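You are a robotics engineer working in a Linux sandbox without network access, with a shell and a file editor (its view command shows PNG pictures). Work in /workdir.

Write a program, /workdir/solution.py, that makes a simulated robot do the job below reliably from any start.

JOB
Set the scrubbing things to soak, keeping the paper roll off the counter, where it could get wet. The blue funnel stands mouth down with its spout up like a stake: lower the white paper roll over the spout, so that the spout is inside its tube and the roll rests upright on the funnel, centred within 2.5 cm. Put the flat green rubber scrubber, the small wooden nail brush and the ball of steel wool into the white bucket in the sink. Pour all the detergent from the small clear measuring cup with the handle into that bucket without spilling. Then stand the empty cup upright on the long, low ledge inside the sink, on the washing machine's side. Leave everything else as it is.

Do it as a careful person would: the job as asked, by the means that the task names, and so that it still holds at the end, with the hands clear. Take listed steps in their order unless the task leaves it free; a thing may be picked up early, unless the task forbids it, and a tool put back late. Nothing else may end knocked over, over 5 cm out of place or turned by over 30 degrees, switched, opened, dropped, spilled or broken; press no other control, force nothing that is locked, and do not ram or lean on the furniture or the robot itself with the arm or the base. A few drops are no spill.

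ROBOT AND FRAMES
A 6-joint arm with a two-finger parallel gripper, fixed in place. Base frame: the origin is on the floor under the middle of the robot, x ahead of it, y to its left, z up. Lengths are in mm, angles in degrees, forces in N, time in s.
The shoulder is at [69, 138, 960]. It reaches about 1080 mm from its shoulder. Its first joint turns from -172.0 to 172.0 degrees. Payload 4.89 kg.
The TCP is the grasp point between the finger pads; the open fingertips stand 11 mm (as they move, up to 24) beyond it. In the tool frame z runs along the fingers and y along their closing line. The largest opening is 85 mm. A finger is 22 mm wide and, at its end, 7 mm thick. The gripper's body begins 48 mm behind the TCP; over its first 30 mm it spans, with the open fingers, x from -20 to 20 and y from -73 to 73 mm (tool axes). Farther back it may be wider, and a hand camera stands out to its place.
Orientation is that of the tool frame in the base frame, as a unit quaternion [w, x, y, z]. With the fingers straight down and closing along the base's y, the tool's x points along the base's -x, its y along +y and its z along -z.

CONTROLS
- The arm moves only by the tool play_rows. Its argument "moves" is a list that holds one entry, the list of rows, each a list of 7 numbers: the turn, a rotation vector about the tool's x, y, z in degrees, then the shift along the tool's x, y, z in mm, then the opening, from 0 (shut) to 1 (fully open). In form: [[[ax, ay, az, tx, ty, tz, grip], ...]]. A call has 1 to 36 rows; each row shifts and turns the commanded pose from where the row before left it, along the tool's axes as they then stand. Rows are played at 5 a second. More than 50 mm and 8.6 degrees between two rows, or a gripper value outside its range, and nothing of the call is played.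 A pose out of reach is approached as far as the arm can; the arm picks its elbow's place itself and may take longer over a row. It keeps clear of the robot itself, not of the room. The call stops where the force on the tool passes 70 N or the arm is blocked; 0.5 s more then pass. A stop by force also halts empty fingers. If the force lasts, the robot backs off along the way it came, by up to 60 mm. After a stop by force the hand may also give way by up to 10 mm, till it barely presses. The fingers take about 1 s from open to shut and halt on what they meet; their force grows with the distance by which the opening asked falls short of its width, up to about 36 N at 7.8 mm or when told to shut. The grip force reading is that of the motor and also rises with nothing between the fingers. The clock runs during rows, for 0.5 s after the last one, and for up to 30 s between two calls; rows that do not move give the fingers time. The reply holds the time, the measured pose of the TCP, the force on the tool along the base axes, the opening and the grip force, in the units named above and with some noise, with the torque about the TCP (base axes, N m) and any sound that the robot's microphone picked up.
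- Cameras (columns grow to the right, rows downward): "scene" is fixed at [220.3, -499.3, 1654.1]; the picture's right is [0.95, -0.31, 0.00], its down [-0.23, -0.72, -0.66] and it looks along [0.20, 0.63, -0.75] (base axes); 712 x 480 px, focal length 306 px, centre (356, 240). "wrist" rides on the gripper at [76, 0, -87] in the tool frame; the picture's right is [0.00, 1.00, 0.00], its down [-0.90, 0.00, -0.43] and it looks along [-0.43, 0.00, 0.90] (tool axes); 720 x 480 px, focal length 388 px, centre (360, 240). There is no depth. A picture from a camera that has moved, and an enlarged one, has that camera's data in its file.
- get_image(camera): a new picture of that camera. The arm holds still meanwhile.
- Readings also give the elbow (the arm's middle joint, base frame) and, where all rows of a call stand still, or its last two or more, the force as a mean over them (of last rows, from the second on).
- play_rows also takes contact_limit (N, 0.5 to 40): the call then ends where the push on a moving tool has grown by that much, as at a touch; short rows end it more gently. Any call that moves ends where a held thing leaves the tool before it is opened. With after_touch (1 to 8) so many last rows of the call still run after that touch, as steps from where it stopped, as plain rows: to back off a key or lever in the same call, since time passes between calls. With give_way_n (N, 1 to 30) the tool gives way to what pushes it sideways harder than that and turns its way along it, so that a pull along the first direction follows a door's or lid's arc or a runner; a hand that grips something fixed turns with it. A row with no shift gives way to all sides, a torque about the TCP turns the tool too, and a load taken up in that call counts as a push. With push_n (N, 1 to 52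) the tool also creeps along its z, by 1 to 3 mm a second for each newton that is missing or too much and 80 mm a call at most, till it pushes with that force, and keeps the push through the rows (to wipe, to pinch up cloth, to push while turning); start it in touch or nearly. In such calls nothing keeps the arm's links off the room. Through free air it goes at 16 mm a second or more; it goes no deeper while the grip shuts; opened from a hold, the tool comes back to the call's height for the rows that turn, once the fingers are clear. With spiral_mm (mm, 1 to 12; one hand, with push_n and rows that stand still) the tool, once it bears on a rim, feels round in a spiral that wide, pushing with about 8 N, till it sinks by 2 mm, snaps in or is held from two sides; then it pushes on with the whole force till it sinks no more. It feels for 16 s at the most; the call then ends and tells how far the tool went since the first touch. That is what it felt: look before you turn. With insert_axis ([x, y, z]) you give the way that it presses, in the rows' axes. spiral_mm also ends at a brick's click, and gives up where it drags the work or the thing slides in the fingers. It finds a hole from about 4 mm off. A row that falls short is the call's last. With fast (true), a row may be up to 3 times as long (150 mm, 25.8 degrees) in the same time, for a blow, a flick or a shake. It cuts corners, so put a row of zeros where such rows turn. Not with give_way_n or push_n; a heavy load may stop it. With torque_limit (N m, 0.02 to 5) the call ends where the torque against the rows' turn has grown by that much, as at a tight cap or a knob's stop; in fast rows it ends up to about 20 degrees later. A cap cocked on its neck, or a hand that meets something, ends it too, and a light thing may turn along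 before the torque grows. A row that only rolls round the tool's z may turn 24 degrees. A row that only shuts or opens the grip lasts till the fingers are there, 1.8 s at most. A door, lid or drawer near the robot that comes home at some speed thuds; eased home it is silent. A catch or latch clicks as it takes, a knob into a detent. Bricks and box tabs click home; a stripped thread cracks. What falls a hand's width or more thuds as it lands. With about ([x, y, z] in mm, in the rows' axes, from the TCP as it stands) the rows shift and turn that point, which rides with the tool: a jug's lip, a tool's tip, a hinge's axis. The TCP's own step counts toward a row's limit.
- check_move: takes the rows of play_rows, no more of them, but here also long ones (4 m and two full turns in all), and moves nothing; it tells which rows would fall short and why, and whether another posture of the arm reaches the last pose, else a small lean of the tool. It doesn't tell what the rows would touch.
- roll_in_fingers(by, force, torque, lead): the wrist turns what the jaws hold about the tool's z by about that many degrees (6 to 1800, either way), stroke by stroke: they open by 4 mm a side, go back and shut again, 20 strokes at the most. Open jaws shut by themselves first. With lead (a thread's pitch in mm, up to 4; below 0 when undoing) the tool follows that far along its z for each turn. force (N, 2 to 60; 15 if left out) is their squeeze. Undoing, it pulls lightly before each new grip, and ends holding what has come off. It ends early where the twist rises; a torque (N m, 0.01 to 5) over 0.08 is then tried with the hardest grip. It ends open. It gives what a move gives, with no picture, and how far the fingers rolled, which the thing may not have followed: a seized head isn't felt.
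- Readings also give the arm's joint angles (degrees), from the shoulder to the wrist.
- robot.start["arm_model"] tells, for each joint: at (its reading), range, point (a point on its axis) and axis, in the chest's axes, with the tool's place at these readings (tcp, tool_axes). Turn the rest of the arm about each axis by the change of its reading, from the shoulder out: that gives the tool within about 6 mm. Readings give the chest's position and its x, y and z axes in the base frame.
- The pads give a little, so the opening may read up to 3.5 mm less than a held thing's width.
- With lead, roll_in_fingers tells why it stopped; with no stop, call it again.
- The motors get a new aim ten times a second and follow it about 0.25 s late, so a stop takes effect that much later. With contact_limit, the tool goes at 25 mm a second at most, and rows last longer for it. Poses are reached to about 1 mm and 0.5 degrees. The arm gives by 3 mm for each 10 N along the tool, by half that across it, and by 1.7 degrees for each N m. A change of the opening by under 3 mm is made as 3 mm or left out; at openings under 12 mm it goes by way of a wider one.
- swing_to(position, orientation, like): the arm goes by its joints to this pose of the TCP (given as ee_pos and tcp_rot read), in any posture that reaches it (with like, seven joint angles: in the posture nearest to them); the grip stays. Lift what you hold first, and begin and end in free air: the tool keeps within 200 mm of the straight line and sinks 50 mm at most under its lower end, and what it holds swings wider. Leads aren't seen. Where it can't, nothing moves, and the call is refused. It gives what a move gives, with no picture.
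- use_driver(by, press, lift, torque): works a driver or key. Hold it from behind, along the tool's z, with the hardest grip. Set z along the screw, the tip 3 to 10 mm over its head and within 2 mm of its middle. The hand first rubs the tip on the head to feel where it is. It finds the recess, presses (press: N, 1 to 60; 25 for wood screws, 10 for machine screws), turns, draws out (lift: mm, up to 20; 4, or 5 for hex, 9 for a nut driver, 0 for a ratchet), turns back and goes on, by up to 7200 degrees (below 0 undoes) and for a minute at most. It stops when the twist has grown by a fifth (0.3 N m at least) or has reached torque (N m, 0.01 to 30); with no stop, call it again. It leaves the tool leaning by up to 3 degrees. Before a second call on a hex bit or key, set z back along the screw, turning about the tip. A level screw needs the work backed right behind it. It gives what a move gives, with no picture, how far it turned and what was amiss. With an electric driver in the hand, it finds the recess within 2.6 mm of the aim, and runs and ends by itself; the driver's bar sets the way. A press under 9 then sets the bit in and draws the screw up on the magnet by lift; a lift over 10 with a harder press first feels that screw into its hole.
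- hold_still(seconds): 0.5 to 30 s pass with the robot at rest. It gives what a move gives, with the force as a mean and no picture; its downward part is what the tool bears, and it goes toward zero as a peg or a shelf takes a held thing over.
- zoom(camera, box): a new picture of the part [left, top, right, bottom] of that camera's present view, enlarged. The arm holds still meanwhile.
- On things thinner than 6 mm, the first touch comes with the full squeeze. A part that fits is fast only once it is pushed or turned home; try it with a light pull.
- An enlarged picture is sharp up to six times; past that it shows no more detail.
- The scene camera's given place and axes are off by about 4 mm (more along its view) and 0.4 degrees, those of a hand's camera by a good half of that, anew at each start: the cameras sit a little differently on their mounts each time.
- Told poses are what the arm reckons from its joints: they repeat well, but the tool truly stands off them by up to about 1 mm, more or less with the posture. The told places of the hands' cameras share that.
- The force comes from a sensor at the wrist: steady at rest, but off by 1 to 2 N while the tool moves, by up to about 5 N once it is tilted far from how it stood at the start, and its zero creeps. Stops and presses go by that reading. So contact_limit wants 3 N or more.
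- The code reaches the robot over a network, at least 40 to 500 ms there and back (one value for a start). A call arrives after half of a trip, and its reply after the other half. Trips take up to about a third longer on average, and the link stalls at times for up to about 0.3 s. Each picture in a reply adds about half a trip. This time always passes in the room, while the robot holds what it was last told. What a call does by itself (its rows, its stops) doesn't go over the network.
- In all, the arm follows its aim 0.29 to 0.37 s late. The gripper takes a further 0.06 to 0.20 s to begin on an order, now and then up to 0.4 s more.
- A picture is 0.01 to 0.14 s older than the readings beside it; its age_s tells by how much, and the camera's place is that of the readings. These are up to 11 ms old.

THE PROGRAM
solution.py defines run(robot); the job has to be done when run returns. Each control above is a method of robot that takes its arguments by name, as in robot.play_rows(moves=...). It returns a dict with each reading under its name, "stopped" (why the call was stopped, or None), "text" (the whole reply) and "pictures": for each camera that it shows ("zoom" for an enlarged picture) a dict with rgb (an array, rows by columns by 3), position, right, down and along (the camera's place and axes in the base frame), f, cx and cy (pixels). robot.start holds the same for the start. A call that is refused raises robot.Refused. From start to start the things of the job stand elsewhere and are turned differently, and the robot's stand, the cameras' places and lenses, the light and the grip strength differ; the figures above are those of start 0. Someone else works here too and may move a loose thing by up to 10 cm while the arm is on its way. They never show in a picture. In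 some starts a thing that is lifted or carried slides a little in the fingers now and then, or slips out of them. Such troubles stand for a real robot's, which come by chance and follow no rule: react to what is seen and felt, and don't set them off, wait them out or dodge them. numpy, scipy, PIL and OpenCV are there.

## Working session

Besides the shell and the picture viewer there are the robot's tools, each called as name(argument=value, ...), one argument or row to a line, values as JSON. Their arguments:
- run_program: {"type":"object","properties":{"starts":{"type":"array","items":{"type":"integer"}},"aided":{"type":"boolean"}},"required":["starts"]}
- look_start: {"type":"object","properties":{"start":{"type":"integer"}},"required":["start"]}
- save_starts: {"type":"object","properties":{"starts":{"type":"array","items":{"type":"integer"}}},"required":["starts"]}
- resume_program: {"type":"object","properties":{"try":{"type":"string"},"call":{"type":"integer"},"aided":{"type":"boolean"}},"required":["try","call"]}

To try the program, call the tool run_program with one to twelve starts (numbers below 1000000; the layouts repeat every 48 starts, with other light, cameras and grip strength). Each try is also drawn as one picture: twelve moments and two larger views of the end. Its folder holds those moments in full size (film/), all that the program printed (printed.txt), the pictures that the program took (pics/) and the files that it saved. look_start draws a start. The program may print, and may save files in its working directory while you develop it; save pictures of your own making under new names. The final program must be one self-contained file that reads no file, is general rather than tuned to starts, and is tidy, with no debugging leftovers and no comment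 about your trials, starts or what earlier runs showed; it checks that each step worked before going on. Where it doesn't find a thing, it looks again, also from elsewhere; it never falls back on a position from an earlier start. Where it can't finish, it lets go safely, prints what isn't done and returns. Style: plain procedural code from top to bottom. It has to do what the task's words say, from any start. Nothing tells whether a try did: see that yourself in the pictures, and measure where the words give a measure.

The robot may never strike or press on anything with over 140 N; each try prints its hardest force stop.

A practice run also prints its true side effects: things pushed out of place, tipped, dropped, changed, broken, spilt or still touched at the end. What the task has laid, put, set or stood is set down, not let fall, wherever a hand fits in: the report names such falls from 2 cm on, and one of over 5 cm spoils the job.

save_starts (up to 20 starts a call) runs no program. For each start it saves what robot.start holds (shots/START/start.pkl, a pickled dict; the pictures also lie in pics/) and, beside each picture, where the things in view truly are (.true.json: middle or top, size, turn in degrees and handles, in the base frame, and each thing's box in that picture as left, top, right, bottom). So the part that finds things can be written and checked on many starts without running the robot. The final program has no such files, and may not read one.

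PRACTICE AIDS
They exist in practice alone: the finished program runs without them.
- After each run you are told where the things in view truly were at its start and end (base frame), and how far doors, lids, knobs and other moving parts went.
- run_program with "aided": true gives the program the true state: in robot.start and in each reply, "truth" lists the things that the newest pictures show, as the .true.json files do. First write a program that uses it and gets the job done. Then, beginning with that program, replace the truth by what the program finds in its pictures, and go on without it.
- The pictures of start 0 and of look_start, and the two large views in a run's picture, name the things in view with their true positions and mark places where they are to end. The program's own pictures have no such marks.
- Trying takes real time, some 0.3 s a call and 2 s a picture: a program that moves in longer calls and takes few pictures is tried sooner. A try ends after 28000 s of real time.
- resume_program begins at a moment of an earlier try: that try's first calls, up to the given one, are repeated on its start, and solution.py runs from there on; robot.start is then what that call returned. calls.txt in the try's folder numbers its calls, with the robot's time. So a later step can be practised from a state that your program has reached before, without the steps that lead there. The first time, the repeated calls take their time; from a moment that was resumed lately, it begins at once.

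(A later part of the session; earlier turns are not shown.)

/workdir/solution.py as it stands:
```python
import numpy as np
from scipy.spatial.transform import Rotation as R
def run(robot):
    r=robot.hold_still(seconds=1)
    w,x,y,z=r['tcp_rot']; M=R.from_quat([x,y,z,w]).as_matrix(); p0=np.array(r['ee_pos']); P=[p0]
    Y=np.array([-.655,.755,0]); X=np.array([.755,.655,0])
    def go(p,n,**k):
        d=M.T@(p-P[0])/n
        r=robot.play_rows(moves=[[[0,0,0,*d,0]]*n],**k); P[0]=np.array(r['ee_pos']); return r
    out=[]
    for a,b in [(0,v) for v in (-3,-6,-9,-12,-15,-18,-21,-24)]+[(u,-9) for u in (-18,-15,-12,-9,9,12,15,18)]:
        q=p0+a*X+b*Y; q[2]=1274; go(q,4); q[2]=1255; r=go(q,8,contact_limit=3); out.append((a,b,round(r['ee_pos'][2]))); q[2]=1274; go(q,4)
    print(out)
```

```bash
cd /workdir && wc -l src/* && cat dev/mk.sh && cat src/10_head.py src/20_arm.py src/30_room.py
```

```text
   16 src/05_log.py
   98 src/10_head.py
   83 src/20_arm.py
  107 src/30_room.py
  190 src/40_move.py
  230 src/50_see.py
  272 src/60_find.py
  231 src/70_handle.py
  217 src/80_steps.py
 1444 total
#!/bin/bash
# build solution.py from the parts, with an optional test ending
cd /workdir; cat src/[0-9]*.py $1 > solution.py; python3 -m py_compile solution.py && wc -l solution.py
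"""Set the scrubbing things to soak, with the paper roll stood on the funnel.

Lengths are in mm, angles in degrees, forces in N; poses are 4x4 matrices. All places are
in the sink's frame, which is found from the pictures: its origin is on the floor under the
middle of the ledge, x points to the back wall, y away from the washing machine, z up.
"""
from contextlib import suppress
from itertools import islice, product
from types import SimpleNamespace

import cv2
import numpy as np
from scipy.ndimage import gaussian_filter, map_coordinates
from scipy.optimize import least_squares
from scipy.spatial.transform import Rotation

X, Y, Z = np.eye(3)
S = SimpleNamespace()                      # what is known about the robot and the room


class Trouble(Exception):
    """A step did not work out."""


class NoWay(Trouble):
    """The arm has no clear way to where it should go; nothing has moved."""


class Hopeless(Trouble):
    """Trying the step again would not help."""


# ---------------------------------------------------------------- geometry

def turn(axis, degrees):
    """The pose(s) turned about an axis through the origin."""
    vector = np.radians(degrees)[..., None] * np.asarray(axis, float)
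    pose = np.broadcast_to(np.eye(4), vector.shape[:-1] + (4, 4)).copy()
    matrices = Rotation.from_rotvec(vector.reshape(-1, 3)).as_matrix()
    pose[..., :3, :3] = matrices.reshape(vector.shape[:-1] + (3, 3))
    return pose


def shift(x, y=None, z=None):
    """The pose(s) shifted by a vector, or by its three parts."""
    vector = np.asarray(x, float) if y is None else np.stack(np.broadcast_arrays(x, y, z), -1)
    pose = np.broadcast_to(np.eye(4), vector.shape[:-1] + (4, 4)).copy()
    pose[..., :3, 3] = vector
    return pose


def place(pose):
    return pose[..., :3, 3]


def moved(pose, points):
    """Points (M, 3), given in the frame(s) `pose`, in the outer frame."""
    return np.asarray(points, float) @ np.swapaxes(pose[..., :3, :3], -1, -2) + place(pose)[..., None, :]


def inverse(pose):
    return np.linalg.inv(pose)


def norm(vectors):
    return np.sqrt((np.asarray(vectors) ** 2).sum(-1))


def heading(vector):
    return np.degrees(np.arctan2(vector[..., 1], vector[..., 0]))


def tilt(pose):
    """How far the z axis of the pose(s) is from upright."""
    return np.degrees(np.arccos(np.clip(pose[..., 2, 2], -1, 1)))


def grid(*axes):
    """Every combination of the given values, as one flat array for each axis."""
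    return [a.ravel() for a in np.meshgrid(*[np.asarray(a, float) for a in axes], indexing="ij")]


def hand(yaw, lean=0.0, sway=0.0):
    """Fingers down and closing along `yaw`, then leant about that line and swayed across it."""
    return turn(Z, np.asarray(yaw) - 90) @ turn(Y, 180 - np.asarray(lean)) @ turn(X, sway)


def outline(half_x, half_y, radius, z=0.0, count=48):
    """Points round a rounded oblong, their tangents and their outward directions."""
    a = np.linspace(0, 2 * np.pi, 361)[:-1] + 0.001
    dense = radius * np.c_[np.cos(a), np.sin(a)] + np.sign(np.c_[np.cos(a), np.sin(a)]) * [half_x - radius, half_y - radius]
    dense = np.vstack([dense, dense[:1]])
    way = np.r_[0, np.cumsum(norm(np.diff(dense, axis=0)))]
    at = np.linspace(0, way[-1], count, endpoint=False)
    x, y, a = (np.interp(at, way, part) for part in (*dense.T, np.r_[a, a[0] + 2 * np.pi]))
    return np.c_[x, y, 0 * x + z], np.c_[-np.sin(a), np.cos(a), 0 * a], np.c_[np.cos(a), np.sin(a), 0 * a]


# ---------------------------------------------------------------- the arm

UPPER_ARM, FOREARM, SIDE_STEP, WRIST, HAND = 425.0, 392.0, 134.0, 100.0, 242.0
JOINT_LOW = np.array([-169, -94, 6, -65, 19, -174.5])
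JOINT_HIGH = np.array([169, 111, 163, 272, 147, 174.5])
LEEWAY = 6.0                               # kept from these limits wherever the hand has work to do
OPEN, CAMERA_BALL = 85.0, (80, 0, -97, 22)
MAST = np.array([(-135, -180, -160, -135, -180, 560, 30),    # rods in the frame of the first joint
                 (-120, -130, 570, -95, -160, 595, 88)], float)


def joints(poses, leeway=0.0):
    """Elbow-up joint angles for tool poses; NaN where a pose is out of reach."""
    local = inverse(S.arm) @ poses
    x, z = local[..., :3, 0], local[..., :3, 2]
    wrist = place(local) - HAND * z
    with np.errstate(invalid="ignore"):
        pan = np.arctan2(wrist[..., 1], wrist[..., 0]) - np.arcsin(SIDE_STEP / norm(wrist[..., :2]))
        ahead = np.stack([np.cos(pan), np.sin(pan), 0 * pan], -1)
        swing = np.arccos(np.clip((z * np.cross(Z, ahead)).sum(-1), -1, 1))
        pitch = np.arctan2(-(z * ahead).sum(-1), -z[..., 2])
        link = ahead * np.cos(pitch)[..., None] - Z * np.sin(pitch)[..., None]
        out, up = ((wrist - WRIST * link) * ahead).sum(-1), (wrist - WRIST * link)[..., 2]
        elbow = np.arccos((out ** 2 + up ** 2 - UPPER_ARM ** 2 - FOREARM ** 2) / (2 * UPPER_ARM * FOREARM))
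        lift = np.arctan2(out, up) - np.arctan2(FOREARM * np.sin(elbow), UPPER_ARM + FOREARM * np.cos(elbow))
        roll = np.arctan2((x * np.cross(link, z)).sum(-1), -(x * link).sum(-1))
        angles = np.degrees(np.stack([pan, lift, elbow, lift + elbow - pitch, swing, roll], -1))
        angles[~((angles > JOINT_LOW + leeway) & (angles < JOINT_HIGH - leeway)).all(-1)] = np.nan
    return angles


def reachable(poses):
    return ~np.isnan(joints(poses)[..., 0])


def rod(start, end, radius, count):
    """A row of balls (x, y, z, radius)."""
    return np.c_[np.linspace(start, end, count), np.full(count, radius)]


def tip_reach(opening):
    """How far the fingertips stand beyond the TCP."""
    return np.sqrt(57.0 ** 2 - (opening / 2 - 6) ** 2) - 33


def hand_balls(opening):
    """Balls that fill the hand in the tool's frame, and the room that each would like to have."""
    h, tip = opening / 2, tip_reach(opening)
    pads = [(x, h + y, tip - z, 0.5) for x in (0, 10.5) for y in (0.5, 7) for z in (0.5, 9, 18)]
    pads += [(5, h + 10.5, tip - z, 2.5) for z in (9, 18, 28)] + [(8, h + 4, tip - 28, 3.5)]
    links = [(8, h + 10, tip - 43, 7), (7, h + 26, tip - 48, 8), (5, 40 + 0.63 * h, -43 - 0.42 * h, 8),
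             (5, 54 + 0.26 * h, -62 - 0.52 * h, 8), (13, h + 4, tip - 55, 7), (13, 9 + h / 2, -60, 7),
             (0, 24, -80, 20), (0, 48, -72, 12)]
    quarter = np.array(pads + links)
    wish = np.r_[np.full(len(pads), 4.0), np.full(len(links), 10.0)]
    body = np.array([(0, 0, -67, 20), (0, 0, -122, 42), (0, 0, -155, 41), CAMERA_BALL,
                     (52, 0, -115, 12), (-44, 0, -100, 27)])
    balls = np.vstack([quarter * [sx, sy, 1, 1] for sx in (1, -1) for sy in (1, -1)] + [body])
    balls, first = np.unique(balls, axis=0, return_index=True)
    return balls, np.r_[np.tile(wish, 4), np.full(len(body), 14.0)][first]


LINK_BALLS = (np.vstack([rod((0, 138, 200), (0, 138, 425), 58, 4), rod((0, 10, 425), (0, 150, 425), 64, 3)]),
              rod((0, 4, 20), (0, 4, 406), 56, 11),
              np.vstack([rod((0, -20, 0), (0, 134, 0), 43, 7), rod((-24, 134, 0), (100, 134, 0), 43, 5)]),
              rod((0, 0, -268), (0, 0, -185), 42, 4))
FOREARM_BALLS = slice(len(LINK_BALLS[0]), len(LINK_BALLS[0]) + len(LINK_BALLS[1]))


def robot_balls(poses, opening, load):
    """Centres (N, M, 3), radii and wished-for room of balls that fill the arm, hand and load."""
    q = joints(poses)
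    upper = S.arm @ turn(Z, q[:, 0]) @ turn(Y, q[:, 1])
    fore = upper @ shift(0, 0, UPPER_ARM) @ turn(Y, q[:, 2])
    wrist = fore @ shift(0, 0, FOREARM) @ turn(Y, -q[:, 3])
    parts = [(pose, balls, np.full(len(balls), 20.0)) for pose, balls in zip((upper, fore, wrist, poses), LINK_BALLS)]
    parts.append((poses, *hand_balls(opening)))
    if load is not None:
        parts.append((poses, load, np.full(len(load), 5.0)))
    centres = np.concatenate([moved(pose, balls[:, :3]) for pose, balls, _ in parts], 1)
    return centres, np.concatenate([b[:, 3] for _, b, _ in parts]), np.concatenate([w for _, _, w in parts])


# ---------------------------------------------------------------- the room and the things

COUNTER, SINK_RIM, LEDGE, SINK_FLOOR, BUCKET_FLOOR, BUCKET_RIM = 914.0, 928.0, 828.0, 622.0, 627.0, 878.0
SINK_MIDDLE = np.array([74.0, 236.3])
ROLL_RADIUS, TUBE_RADIUS, ROLL_HEIGHT, FUNNEL_HEIGHT = 56.0, 20.3, 230.0, 125.0
ROLL_SQUASH, ROLL_SAG = 0.19, 3.0          # in the fingers: the share of its width lost; how far its foot swings in
CUP_HEIGHT, CUP_MOUTH, CUP_FOOT = 86.0, (36.5, 22.5), (32.0, 19.5)
SEAT, POUR_ANGLE = 969.0, 120.0            # where the roll rests on the funnel; how far the cup is tipped
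SQUEEZED = {"roll": 31.0, "scrubber": 60.0, "brush": 35.0, "wool": 42.0, "cup": 40.0}   # in the grip
SCRUBBING = ("scrubber", "brush", "wool")
FAR = 3000.0
FIXED_BOXES = np.array([                                     # x, y and z from and to
    (-251, -160, -224, FAR, 0, COUNTER), (-209, -162, -55, 528, 0, SINK_RIM),       # front of the sink
    (-251, FAR, -224, -45, 0, COUNTER), (-251, FAR, 515, FAR, 0, COUNTER),          # counter beside it
    (220, 353, 140, 510, 0, SINK_RIM), (305, 353, -45, 510, 0, SINK_RIM),           # tap deck and back rim
    (340, FAR, -224, FAR, 0, COUNTER), (195, FAR, -224, 150, 0, LEDGE + 3),
    (-251, FAR, -224, 35, 0, LEDGE), (-251, FAR, -224, FAR, 0, SINK_FLOOR),
    (380, FAR, -224, FAR, 0, 1016), (-251, FAR, 688, FAR, 0, 1016),                 # splashbacks
    (400, FAR, -FAR, FAR, 0, FAR), (-FAR, FAR, 708, FAR, 0, FAR),                   # walls
    (33, 95, 673, FAR, 1186, 1246), (24, 104, 698, FAR, 1105, 1240),                # night light and outlet
    (-700, -120, 672, FAR, 1220, FAR),                                              # picture frame
    (-700, FAR, -FAR, -254, 0, 940), (-80, FAR, -FAR, -258, 0, 1105),               # washing machine
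    (250, 305, 256, 420, 0, 945)], float)                                           # base of the tap
FIXED_RODS = np.array([                                      # two ends and a radius
    (276, 339, 945, 270, 335, 1008, 16), (270, 335, 1008, 240, 314, 1036, 16),      # spout
    (240, 314, 1036, 180, 274, 1040, 16), (180, 274, 1040, 148, 251, 1014, 18),
    (276, 390, 945, 276, 390, 968, 25), (273, 392, 993, 273, 450, 996, 10),         # tap handles
    (277, 288, 945, 277, 288, 968, 25), (277, 286, 993, 282, 224, 996, 10),
    (162, 19, 830, 162, 19, 935, 22), (190, 19, 830, 190, 19, 935, 22),             # soap bottles
    (176, 19, 935, 170, 19, 975, 24), (251, 53, 830, 246, 53, 968, 36)], float)
HANDLE_LINE = np.array([(0, -140, 872), (112, -140, 884), (175, -86, 888), (180, 0, 889),
                        (175, 86, 888), (112, 140, 884), (0, 140, 872)], float)     # the bucket's handle

# Each loose thing as a stack of slabs in its own frame (origin under its middle):
# half length, half width, corner radius, bottom, top.
SLABS = {"roll": [(56, 56, 56, 0, ROLL_HEIGHT)],
         "funnel": [(57.5, 57.5, 57.5, 0, 30), (38, 38, 38, 30, 55), (12, 12, 12, 55, FUNNEL_HEIGHT)],
         "scrubber": [(46, 33, 28, 0, 14)],
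         "brush": [(47.5, 18, 10, 0, 34)],
         "wool": [(37, 37, 37, 0, 35)],
         "cup": [(34.5, 21.3, 20, 0, 43), (36.5, 22.5, 21, 43, CUP_HEIGHT)],
         "unseen": [(320, 90, 10, 0, ROLL_HEIGHT)],          # where the roll may be until it is found
         "berth": [(76, 76, 76, 0, ROLL_HEIGHT + 20)]}       # kept free round the roll on the funnel


def meet(*distances):
    """Distance to the common part of solids whose faces are square to one another."""
    outside = np.sqrt(sum(np.maximum(d, 0) ** 2 for d in distances))
    return outside + np.minimum(np.maximum.reduce(distances), 0)


def rounded(x, y, half_x, half_y, radius):
    return meet(abs(x) - half_x + radius, abs(y) - half_y + radius) - radius


def rod_distance(points, start, end, radius):
    span = end - start
    along = np.clip((points - start) @ span / (span @ span), 0, 1)
    return norm(points - start - along[:, None] * span) - radius


def room_distance(points, without=()):
    """Distance from points (M, 3) to the nearest surface; below zero inside something."""
    x, y, z = points.T
    side = abs(y - SINK_MIDDLE[1]) + 0.0004 * (x - SINK_MIDDLE[0]) ** 2
    best = meet(np.maximum(275.5 - 0.09 * np.maximum(911 - z, 0) - side, side - 312), abs(x - 72) - 281, z - SINK_RIM)
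    for x0, x1, y0, y1, _, z1 in FIXED_BOXES[FIXED_BOXES[:, 4] == 0]:
        best = np.minimum(best, meet(np.maximum(x0 - x, x - x1), np.maximum(y0 - y, y - y1), z - z1))
    for x0, x1, y0, y1, z0, z1 in FIXED_BOXES[FIXED_BOXES[:, 4] > 0]:
        best = np.minimum(best, meet(np.maximum(x0 - x, x - x1), y0 - y, np.maximum(z0 - z, z - z1)))
    for row in MAST:
        best = np.minimum(best, rod_distance(points, *moved(S.arm, row[:6].reshape(2, 3)), row[6]))
    low = np.flatnonzero(z < 1140)
    rods = [(r[:3], r[3:6], r[6]) for r in FIXED_RODS]
    if "bucket" in S.things:
        line = moved(S.things["bucket"], HANDLE_LINE)
        rods += [(a, b, 17) for a, b in zip(line, line[1:])]
        u, v, w = moved(inverse(S.things["bucket"]), points[low]).T
        rise = np.clip((w - BUCKET_FLOOR) / (BUCKET_RIM - BUCKET_FLOOR), 0, 1)
        wall = rounded(u, v, 137 + 42 * rise, 101 + 21 * rise, 50 + 48 * rise)
        shell = np.minimum(meet(abs(wall) - 5, w - BUCKET_RIM - 2), meet(wall, w - BUCKET_FLOOR))
        best[low] = np.minimum(best[low], shell)
    best[low] = np.minimum.reduce([best[low]] + [rod_distance(points[low], *r) for r in rods])
    for name in SLABS.keys() & S.things.keys() - set(without):
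        u, v, w = moved(inverse(S.things[name]), points).T
        for half_x, half_y, radius, bottom, top in SLABS[name]:
            best = np.minimum(best, meet(rounded(u, v, half_x, half_y, radius), np.maximum(bottom - w, w - top)))
    return best


def crowding(poses, opening, load=None, without=(), spare=0.0):
    """For tool poses of any shape: the least gap to the room, and a cost for too little room."""
    flat = poses.reshape(-1, 4, 4)
    gap, cost = np.full(len(flat), -FAR), np.full(len(flat), np.inf)
    usable = np.flatnonzero(reachable(flat))
    for first in range(0, len(usable), 200):
        part = usable[first:first + 200]
        centres, radii, wish = robot_balls(flat[part], opening, load)
        gaps = room_distance(centres.reshape(-1, 3), without).reshape(len(part), -1) - radii
        lens = moved(flat[part], [CAMERA_BALL[:3]])
        gaps[:, FOREARM_BALLS] = np.minimum(gaps[:, FOREARM_BALLS], norm(centres[:, FOREARM_BALLS] - lens) - 75)
        gap[part] = gaps.min(1)
        want = np.maximum(1 - gaps / (wish + spare), 0) ** 2
        cost[part] = 10 * want.max(1) + 0.2 * want.sum(1)
    return gap.reshape(poses.shape[:-2]), cost.reshape(poses.shape[:-2])
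```

```bash
cd /workdir && cat src/05_log.py src/40_move.py src/50_see.py
```

```text
def log(*a):
    import numpy as np
    print('  .',*[np.round(x,2 if abs(x)<1.01 else 0) if isinstance(x,(float,np.floating)) else np.round(x).astype(int) if isinstance(x,np.ndarray) else x for x in a])
def log_reply(r):
    for t in r['text'].split('\n'):
        if 'leant' in t or (t.startswith('stopped') and 'as was asked' not in t) or 'sound' in t or 'heard' in t: print('  !',r['time_s'],t[:110])
def log_image(r):
    S.last=r; return r
def log_truth(name,*poses):
    import pickle
    t=S.last.get('truth'); t=t['things'] if isinstance(t,dict) else t
    for k in t or []:
        if k['name']=='kitchen roll':
            c=moved(inverse(S.sink),[k['centre']])[0]
            log('   true tilt',k['tilt'],'errs',*[S.pose[:3,:3].T@(moved(p,[115*Z])[0]-c)*0+inverse(poses[0])[:3,:3]@(moved(p,[115*Z])[0]-c) for p in poses],'lean',round(180-tilt(S.pose)))
            S.n=getattr(S,'n',0)+1; pickle.dump((S.last['pictures']['wrist'],k,S.sink,S.lens,S.pose,S.held,poses),open('roll%d.pkl'%S.n,'wb'))
# ---------------------------------------------------------------- moving

BRISK, CAREFUL, GENTLE, POURING = (45.0, 8.0), (28.0, 6.0), (12.0, 4.0), (8.0, 2.5)    # mm and degrees for each row
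HUBS = np.array(list(product((-40, -170), (240, 80, 400), (1080, 1180, 1290))), float)


def note(reply):
    """Keep the readings of a reply."""
    w, x, y, z = reply["tcp_rot"]
    pose = shift(reply["ee_pos"])
    pose[:3, :3] = Rotation.from_quat([x, y, z, w]).as_matrix()
    S.pose = inverse(S.sink) @ pose
    S.width = reply["gripper_width"]
    log_reply(reply)
    return reply


def between(start, end, shares, laps=0):
    """Poses on the straight way. The turn about the vertical, with `laps` full turns added,
    is kept apart from the rest, so that a held thing which is upright at both ends stays so."""
    shares = np.asarray(shares, float)
    _, _, z, w = Rotation.from_matrix(end[:3, :3] @ start[:3, :3].T).as_quat(canonical=True)
    yaw = 2 * np.degrees(np.arctan2(z, w))
    rest = Rotation.from_matrix((turn(Z, -yaw) @ end)[:3, :3] @ start[:3, :3].T).as_rotvec()
    poses = turn(Z, (yaw + 360 * laps) * shares) @ turn(rest, np.degrees(shares)) @ start
    poses[:, :3, 3] = place(start) + shares[:, None] * (place(end) - place(start))
    return poses


def steps(path):
    """The shift and the turn from each pose of a path to the next, in the tool's own axes."""
    relative = inverse(path[:-1]) @ path[1:]
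    return place(relative), np.degrees(Rotation.from_matrix(relative[:, :3, :3]).as_rotvec())


def leg(start, end, laps=0):
    """The straight way as a path of closely spaced poses."""
    shifts, turns = steps(between(start, end, np.linspace(0, 1, 9), laps))
    count = int(max(norm(shifts).sum() / 12, norm(turns).sum() / 4)) + 2
    return between(start, end, np.linspace(0, 1, count), laps)


def timed(path, pace):
    """Poses along a path, one for each row, that start and stop softly."""
    shifts, turns = steps(path)
    work = np.r_[0, np.cumsum(np.maximum(norm(shifts) / pace[0], norm(turns) / pace[1]) + 1e-6)]
    for count in range(2, 1000):
        speed = np.minimum(np.minimum(np.arange(count) + 1, count - np.arange(count)) / 3, 1)
        if speed.sum() >= work[-1]:
            break
    index = np.interp(np.cumsum(speed) / speed.sum() * work[-1], work, np.arange(len(path)))
    whole = np.minimum(index.astype(int), len(path) - 2)
    return np.array([between(path[i], path[i + 1], [share])[0] for i, share in zip(whole, index - whole)])


def rows_for(poses):
    shifts, turns = steps(np.concatenate([S.pose[None], poses]))
    return np.c_[turns, shifts, np.full(len(poses), S.opening / OPEN)].tolist()


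def play(poses, **options):
    """One call that takes the tool through these poses."""
    reply = note(S.robot.play_rows(moves=[rows_for(poses)], **options))
    if S.held and reply["stopped"]:
        pause(0.6)
    if S.held and S.width < 0.5 * SQUEEZED[S.held]:
        name, (x, y, _) = S.held, place(S.pose @ inverse(S.grip))
        on_spout = name == "roll" and norm(place(S.things["funnel"])[:2] - [x, y]) < 40
        S.things[name], S.held, S.load = shift(x, y, SEAT if on_spout else COUNTER), None, None
        raise Trouble("the %s slipped out of the fingers" % name)
    return reply


def follow(paths, pace):
    """Play paths one after the other, in as few calls as they fit into."""
    calls = [[]]
    for path in paths:
        pieces = min(len(timed(path, pace)) // 30 + 1, len(path) - 1)
        cuts = np.linspace(0, len(path) - 1, pieces + 1).round().astype(int)
        for a, b in zip(cuts, cuts[1:]):
            poses = list(timed(path[a:b + 1], pace))
            if len(calls[-1]) + len(poses) > 35:
                calls.append([])
            calls[-1] += poses
    for poses in filter(None, calls):
        reply = play(np.array(poses + poses[-1:]))
        if reply["stopped"] or norm(place(S.pose) - place(poses[-1])) > 12:
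            raise Trouble("a move was cut short: %s" % (reply["stopped"] or "the arm did not get there"))


def glide(goal, pace=CAREFUL):
    """Move straight to a pose."""
    follow([leg(S.pose, goal)], pace)


def feel(goal, limit=4.0, step=4.0):
    """Move slowly and straight to a pose, or until something is touched. True at a touch."""
    while True:
        count = int(norm(place(goal) - place(S.pose)) / step) + 1
        stopped = play(between(S.pose, goal, np.arange(1, count + 1) / count)[:36], contact_limit=limit)["stopped"]
        if stopped and "arm was blocked" in stopped:
            raise Trouble("the arm met something")
        if stopped or count <= 36:
            return bool(stopped)


def set_opening(opening):
    S.opening = float(np.clip(opening, 0, OPEN))
    note(S.robot.play_rows(moves=[[[0, 0, 0, 0, 0, 0, S.opening / OPEN]]]))
    return S.width


def pause(seconds):
    return note(S.robot.hold_still(seconds=seconds))


def unbroken(paths, leeway=0.0):
    """Whether the arm can follow each path (..., N, 4, 4) without a jump of a joint."""
    with np.errstate(invalid="ignore"):
        return (abs(np.diff(joints(paths, leeway), axis=-2)) < 60).all((-1, -2))


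def routes(start, goal, opening, load):
    """Short ways with room around them, each as a list of paths, the best first."""
    p, q = place(start), place(goal)
    corners = [(p, q)] + [(np.r_[p[:2], max(p[2], z)], np.r_[q[:2], max(q[2], z)]) for z in (1050, 1130, 1220, 1300)]
    corners += [(p + a * (hub - p), q + b * (hub - q)) for hub in HUBS for a, b in product((0, 0.4, 1), repeat=2) if a or b]
    corners.sort(key=lambda c: norm(c[0] - p) + norm(c[1] - c[0]) + norm(q - c[1]))
    spin = np.nan_to_num(joints(goal)[5] - joints(start)[5])
    laps = min((0, 1, -1), key=lambda n: abs(np.unwrap(
        heading(between(start, goal, np.linspace(0, 1, 40), n)[:, :3, 1]), period=360)[[0, -1]] @ [-1, 1] + spin))
    end_gap, end_cost = crowding(np.array([start, goal]), opening, load, spare=15)
    end_gap, end_cost = end_gap[np.isfinite(end_cost)].min(initial=FAR), end_cost[np.isfinite(end_cost)].max(initial=0)
    tighter = []
    for a, b in corners:
        stops = [start, shift(a - p) @ start, shift(b - q) @ goal, goal]
        paths = [leg(stops[0], stops[1]), leg(stops[1], stops[2], laps), leg(stops[2], stops[3])]
        way = np.concatenate(paths)
        if not unbroken(way[reachable(way).argmax() if reachable(way)[:6].any() else 0:]):
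            continue
        gap, cost = crowding(way[reachable(way)], opening, load, spare=15)
        if gap.min() >= min(8, end_gap - 1):
            tighter.append((cost.max() + 0.01 * len(way), [path for path in paths if norm((path[-1] - path[0]).ravel()) > 0.01]))
            if cost.max() <= end_cost + 0.05:
                yield tighter.pop(np.argmin([entry[0] for entry in tighter]))[1]
    yield from (paths for _, paths in sorted(tighter, key=lambda entry: entry[0]))


def arm_agrees(path):
    """Whether the arm, which keeps clear of its own body, would follow a path all the way."""
    poses = path[np.linspace(0, len(path) - 1, min(len(path), 36)).round().astype(int)]
    with suppress(S.robot.Refused):
        reply = S.robot.check_move(moves=[rows_for(poses)])
        if "would fall short" in reply: log(reply["text"])
        return "would fall short" not in reply
    return True


def travel(way, pace=BRISK):
    """Move to the first pose of a way, by a route that is clear of the room."""
    for paths in islice(routes(S.pose, way[0], max(S.width, S.opening), S.load), 3):
        if arm_agrees(np.concatenate(paths + [way])):
            return follow(paths, pace)
    raise NoWay("no clear way")


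def ways_in(poses, directions, length, count=5):
    """Straight ways (N, count, 4, 4) that come to the poses from `length` along `directions`."""
    return shift(np.asarray(directions)[..., None, :] * np.linspace(length, 0, count)[:, None]) @ poses[:, None]


def back_off(length, pace=CAREFUL):
    """Leave a tight place upward or backward, whichever has more room."""
    directions = np.array([Z, Z - S.pose[:3, 2], -S.pose[:3, 2], 2 * Z - S.pose[:3, 2] + X * -0.8])
    for share in (1, 0.6, 0.3):
        ways = ways_in(np.array([S.pose] * len(directions)), directions / norm(directions)[:, None], share * length, 9)
        cost = crowding(ways[:, :-1], max(S.width, S.opening), S.load)[1].sum(1) + 0.3 * np.arange(len(ways))
        if np.isfinite(cost.min()):
            return glide(ways[cost.argmin(), 0], pace)
    glide(shift(0.3 * length * directions[1] / norm(directions[1])) @ S.pose, pace)


def open_wide():
    """Open the empty hand fully, after backing off if there is no room for that."""
    if S.opening < OPEN and not S.held:
        if crowding(S.pose[None], OPEN)[0][0] < 3:
            back_off(50)
        set_opening(OPEN)


# ---------------------------------------------------------------- seeing

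SINK_SCORE = 0.5                           # how well the rim must show for the sink to count as found


def camera(picture, name):
    """A picture with its colour cast taken out and its camera's pose in the sink's frame."""
    pose = shift(picture["position"])
    pose[:3, :3] = Rotation.from_matrix(np.array([picture[k] for k in ("right", "down", "along")]).T).as_matrix()
    rgb = picture["rgb"].astype(np.float32)
    sample = rgb[::4, ::4].reshape(-1, 3) + 1
    greyish = sample[(sample.min(1) > 40) & (sample.max(1) < 250) & (sample.max(1) < 1.45 * sample.min(1))]
    if len(greyish) > 200:
        rgb /= np.median(greyish / greyish.mean(1, keepdims=True), 0)
    return SimpleNamespace(pose=inverse(S.sink) @ pose @ S.lens[name], on_wrist=name == "wrist", rgb=rgb,
                           light=np.log(rgb.mean(2) + 15), f=picture["f"], centre=np.array([picture["cx"], picture["cy"]]))


def slopes(camera_pose, points):
    """Where points appear for a focal length of one: right and down from the camera's axis."""
    local = moved(inverse(camera_pose), points)
    return local[..., :2] / np.maximum(local[..., 2:], 1e-3)


def project(cam, points):
    return cam.centre + cam.f * slopes(cam.pose, points)


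def behind_fingers(slope):
    return (slope[..., 1] > 0.11) & (abs(slope[..., 0]) > 0.3)


def in_view(cam, points):
    return in_frame(cam, project(cam, points)) & ~(cam.on_wrist & behind_fingers(slopes(cam.pose, points)))


def in_frame(cam, pixels):
    return ((pixels > 2) & (pixels < np.array(cam.rgb.shape[1::-1]) - 2)).all(-1)


def sample(image, pixels):
    return map_coordinates(image, [pixels[..., 1] - 0.5, pixels[..., 0] - 0.5], order=1, mode="nearest")


def snap(name="wrist"):
    return camera(log_image(S.robot.get_image(camera=name))["pictures"][name], name)


def top_view(cam, z, low, high, step):
    """The picture laid flat on the level z: colours, places, and which of them are in view."""
    xs, ys = np.arange(low[0], high[0], step), np.arange(low[1], high[1], step)
    points = np.stack(np.broadcast_arrays(xs[:, None], ys[None, :], z), -1)
    pixels = (project(cam, points) - 0.5).clip(-1e4, 1e4).astype(np.float32)
    pixels_per_step = step * cam.f / norm(points.mean((0, 1)) - place(cam.pose))
    smooth = cv2.GaussianBlur(cam.rgb, (0, 0), max(0.4 * pixels_per_step, 0.5))
    flat = cv2.remap(smooth, pixels[..., 0], pixels[..., 1], cv2.INTER_LINEAR, borderMode=cv2.BORDER_REPLICATE)
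    return flat, points, in_view(cam, points)


def edge_normals(cam, points, tangents, outward):
    """For points on edges: their pixels and the directions square to the edges in the picture."""
    pixels = project(cam, points)
    normals = (project(cam, points + 0.01 * tangents) - pixels)[:, ::-1] * [1, -1]
    normals *= np.where(((project(cam, points + 0.01 * outward) - pixels) * normals).sum(1) < 0, -1, 1)[:, None]
    return pixels, normals / np.maximum(norm(normals), 1e-12)[:, None]


def fit_edges(cam, model, spread, reaches, least_step, masked=True):
    """Fit a model to a picture's steps in brightness. model(x) gives edge points, their tangents
    and the directions toward their brighter side; x starts at zero and is expected within
    `spread`. Returns x and the share of the points in view that lie on such a step."""
    x = np.zeros(len(spread))
    for reach in reaches:                                    # mm to either side of the edge
        points, tangents, rising = model(x)
        pixels, normals = edge_normals(cam, points, tangents, rising)
        scale = cam.f / norm(points.mean(0) - place(cam.pose))
        blur = max(0.7, 0.1 * reach * scale)
        offsets = np.arange(-reach * scale, reach * scale + 0.1, blur / 3)
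        probes = pixels[:, None] + offsets[:, None] * normals[:, None]
        smooth = gaussian_filter(cam.light, blur)
        rise = sample(smooth, probes + blur * normals[:, None]) - sample(smooth, probes - blur * normals[:, None])
        targets = probes[np.arange(len(points)), rise.argmax(1)]
        seen = in_view(cam, points) | (not masked)
        found = seen & (rise.max(1) > least_step)

        def misses(v):
            return ((project(cam, model(v)[0]) - targets) * normals).sum(1) / blur

        def residuals(v):                                    # stray edges count less the farther off they are
            miss = misses(v)[found]
            return np.r_[np.sign(miss) * np.sqrt(np.log1p(miss ** 2)), v / spread]

        x = least_squares(residuals, x, x_scale=spread).x
    return x, (found & (abs(misses(x)) < 2)).sum() / max(seen.sum(), 0.3 * len(seen))


def nudge(x):
    """The pose that shifts by x[0], x[1] and turns by x[2] about the vertical."""
    return shift(x[0], x[1], 0) @ turn(Z, x[2])


def placed(pose, points, *directions):
    return (moved(pose, points), *[d @ pose[:3, :3].T for d in directions])


def finger_edges():
    """The outline of the open finger pads as the wrist camera sees it, in the tool's frame."""
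    lines = [((9.8, 43.3, 9.7), (9.8, 48.4, 9.7), Z), ((6.8, 41.8, 9.7), (-5.8, 41.8, 9.7), -Y),
             ((-9.8, 42.1, 4.7), (-9.8, 42.1, -23.5), -Y), ((9.8, 49.9, 8.2), (9.8, 49.9, 3.7), Y),
             ((-9.8, 42.5, -26.5), (-9.8, 44.8, -26.5), -Z)]
    rows = [np.array([point, np.subtract(b, a), out]) * [1, side, 1]
            for a, b, out in lines for side in (1, -1) for point in np.linspace(a, b, 6)]
    return np.swapaxes(rows, 0, 1)


def calibrate(cam):
    """Correct the wrist camera's place on its mount by where the open fingers appear."""
    edges = placed(inverse(cam.pose) @ S.pose, *finger_edges())
    own = SimpleNamespace(**{**vars(cam), "pose": np.eye(4)})
    pixels, normals = edge_normals(own, *edges)
    offsets = np.stack(grid(np.arange(-7, 7.1, 0.4), np.arange(-7, 7.1, 0.4), np.arange(-9, 9.1, 1.5)), 1)
    pixels = project(own, edges[0] + offsets[:, None])
    rise = sample(cam.light, pixels + 1.5 * normals) - sample(cam.light, pixels - 1.5 * normals)
    rough = shift(offsets[rise.clip(-0.3, 0.5).sum(1).argmax()])

    def error(x):
        return rough @ shift(x[:3]) @ turn(X, x[3]) @ turn(Y, x[4]) @ turn(Z, x[5])

    x, share = fit_edges(own, lambda x: placed(error(x), *edges), np.repeat([3, 0.12], 3), (1.2, 0.7), 0.08, False)
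    if share > 0.6:
        S.lens["wrist"], cam.pose = S.lens["wrist"] @ inverse(error(x)), cam.pose @ inverse(error(x))
    S.mount = inverse(S.pose) @ cam.pose


def sink_edges():
    """Edges of the sink's white rim: points, tangents and the directions toward the rim."""
    rows = []
    for x in np.linspace(-190, 330, 36):
        half, slope = 314 - 0.0004 * (x - SINK_MIDDLE[0]) ** 2, -0.0008 * (x - SINK_MIDDLE[0])
        rows += [[(x, SINK_MIDDLE[1] + s * half, 926), (1, s * slope, 0), -s * Y] for s in (1, -1) if x < 230 or s < 0]
    for y in np.linspace(0, 470, 24):
        rows += [[(-205.3 - 0.0095 * y, y, 926), Y, X], [(-165 - 0.0055 * y, y, 926), Y, -X], [(353, y, 926), Y, -X]]
    return np.swapaxes(np.array(rows, float), 0, 1)


def move_sink(correction, cams):
    """Take the sink to stand at `correction` in the frame used so far."""
    back = inverse(correction)
    S.sink, S.arm, S.pose = S.sink @ correction, back @ S.arm, back @ S.pose
    S.things = {name: back @ pose for name, pose in S.things.items()}
    for cam in cams:
        cam.pose = back @ cam.pose


def search_sink(cams):
    """Find the sink anywhere before the robot by the outline of its rim."""
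    step, field = 5.0, 0
    for cam in cams:
        flat, points, seen = top_view(cam, 926, place(S.arm)[:2] - 1400, place(S.arm)[:2] + 1400, step)
        slope = np.stack(np.gradient(gaussian_filter(np.log(flat.mean(2) + 15), 1.0)), -1)
        field = field + slope / (norm(slope)[..., None] + 0.03) * cv2.erode(seen.astype(np.uint8), np.ones((5, 5)))[..., None]
    best, edges = (-np.inf, None), sink_edges()
    for yaw in np.arange(-180, 180, 2.0):
        rim, _, inward = placed(turn(Z, yaw), *edges)
        middle = moved(turn(Z, yaw), [[620, -240, 0]])[0] + place(S.arm)
        corner = ((middle[:2] - points[0, 0, :2]) / step).astype(int) - 60
        cells = (rim[:, :2] / step).round().astype(int) + corner
        if cells.min() < 0 or cells.max() + 120 > len(points):
            continue
        score = sum(field[i:i + 120, j:j + 120] @ d[:2] for (i, j), d in zip(cells, inward))
        i, j = np.unravel_index(score.argmax(), score.shape)
        if score[i, j] > best[0]:
            best = score[i, j], nudge([*(points[0, 0, :2] + step * (corner + [i, j])), yaw])
    move_sink(best[1], cams)
    return best[0] / len(edges[0])


def sink_offset(cam):
    """Where a picture shows the sink in the frame used so far."""
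    edges = sink_edges()
    x, share = fit_edges(cam, lambda x: placed(nudge(x), *edges), np.array([10, 10, 2.0]), (14, 7, 4), 0.03)
    return nudge(x * (share > 0.45))


def view_poses(points, eyes):
    """Tool poses that put the wrist camera at one of `eyes` and show `points`, the best first."""
    yaw, lean, sway = grid(np.arange(0, 360, 15), np.arange(-60, 21, 10), (-20, 0, 20))
    turns, eyes = hand(yaw, lean, sway), np.asarray(eyes, float)
    slope = slopes(shift(eyes[:, None] - place(turns @ S.mount)) @ turns @ S.mount, points)
    missed = 1 - ((abs(slope) < [0.85, 0.56]).all(-1) & ~behind_fingers(abs(slope) * [1.1, 0] + slope * [0, 1] + [0, 0.02])).mean(-1)
    poses = shift(eyes[:, None] - place(turns @ S.mount)) @ turns
    way = abs(joints(poses, LEEWAY) - np.nan_to_num(joints(S.pose))).max(-1)
    cost = np.nan_to_num(10 * missed + way / 200 + 0.4 * np.arange(len(eyes))[:, None], nan=np.inf).ravel()
    order = np.argsort(cost)[:400]
    poses = poses.reshape(-1, 4, 4)[order]
    gap, crowded = crowding(poses, OPEN, spare=20)
    return poses[[i for i in np.argsort(cost[order] + crowded) if gap[i] > 15]]


def look_at(points, eyes):
    """Bring the wrist camera to where it shows `points` and take a picture."""
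    open_wide()
    for pose in view_poses(points, eyes)[:8]:
        with suppress(NoWay):
            travel([pose])
            return snap()
    raise NoWay("no place to look from")


def patch(low, high, z):
    return np.stack(grid(np.linspace(low[0], high[0], 5), np.linspace(low[1], high[1], 5), [z]), 1)


def get_bearings(robot):
    """Calibrate the wrist camera and find the sink."""
    start = robot.start
    S.robot, S.sink, S.lens = robot, np.eye(4), {"scene": np.eye(4), "wrist": np.eye(4)}
    S.opening, S.held, S.load, S.things, S.placed, S.poured = OPEN, None, None, {}, set(), False
    S.arm = shift(start["chest position"] + np.array(start["arm_model"]["point"][0]) @ np.array(start["chest axes"]))
    S.arm[:3, :3] = np.array(start["chest axes"]).T
    note(start)
    cams = [camera(start["pictures"][name], name) for name in ("scene", "wrist")]
    for _ in range(3):
        calibrate(cams[1])
        if search_sink(cams) > SINK_SCORE:
            S.things["unseen"] = shift(60, -150, COUNTER)
            return True
        glide(shift(40 * Z) @ S.pose @ turn(Z, 50))
        cams = [snap("scene"), snap("wrist")]
    return False
```

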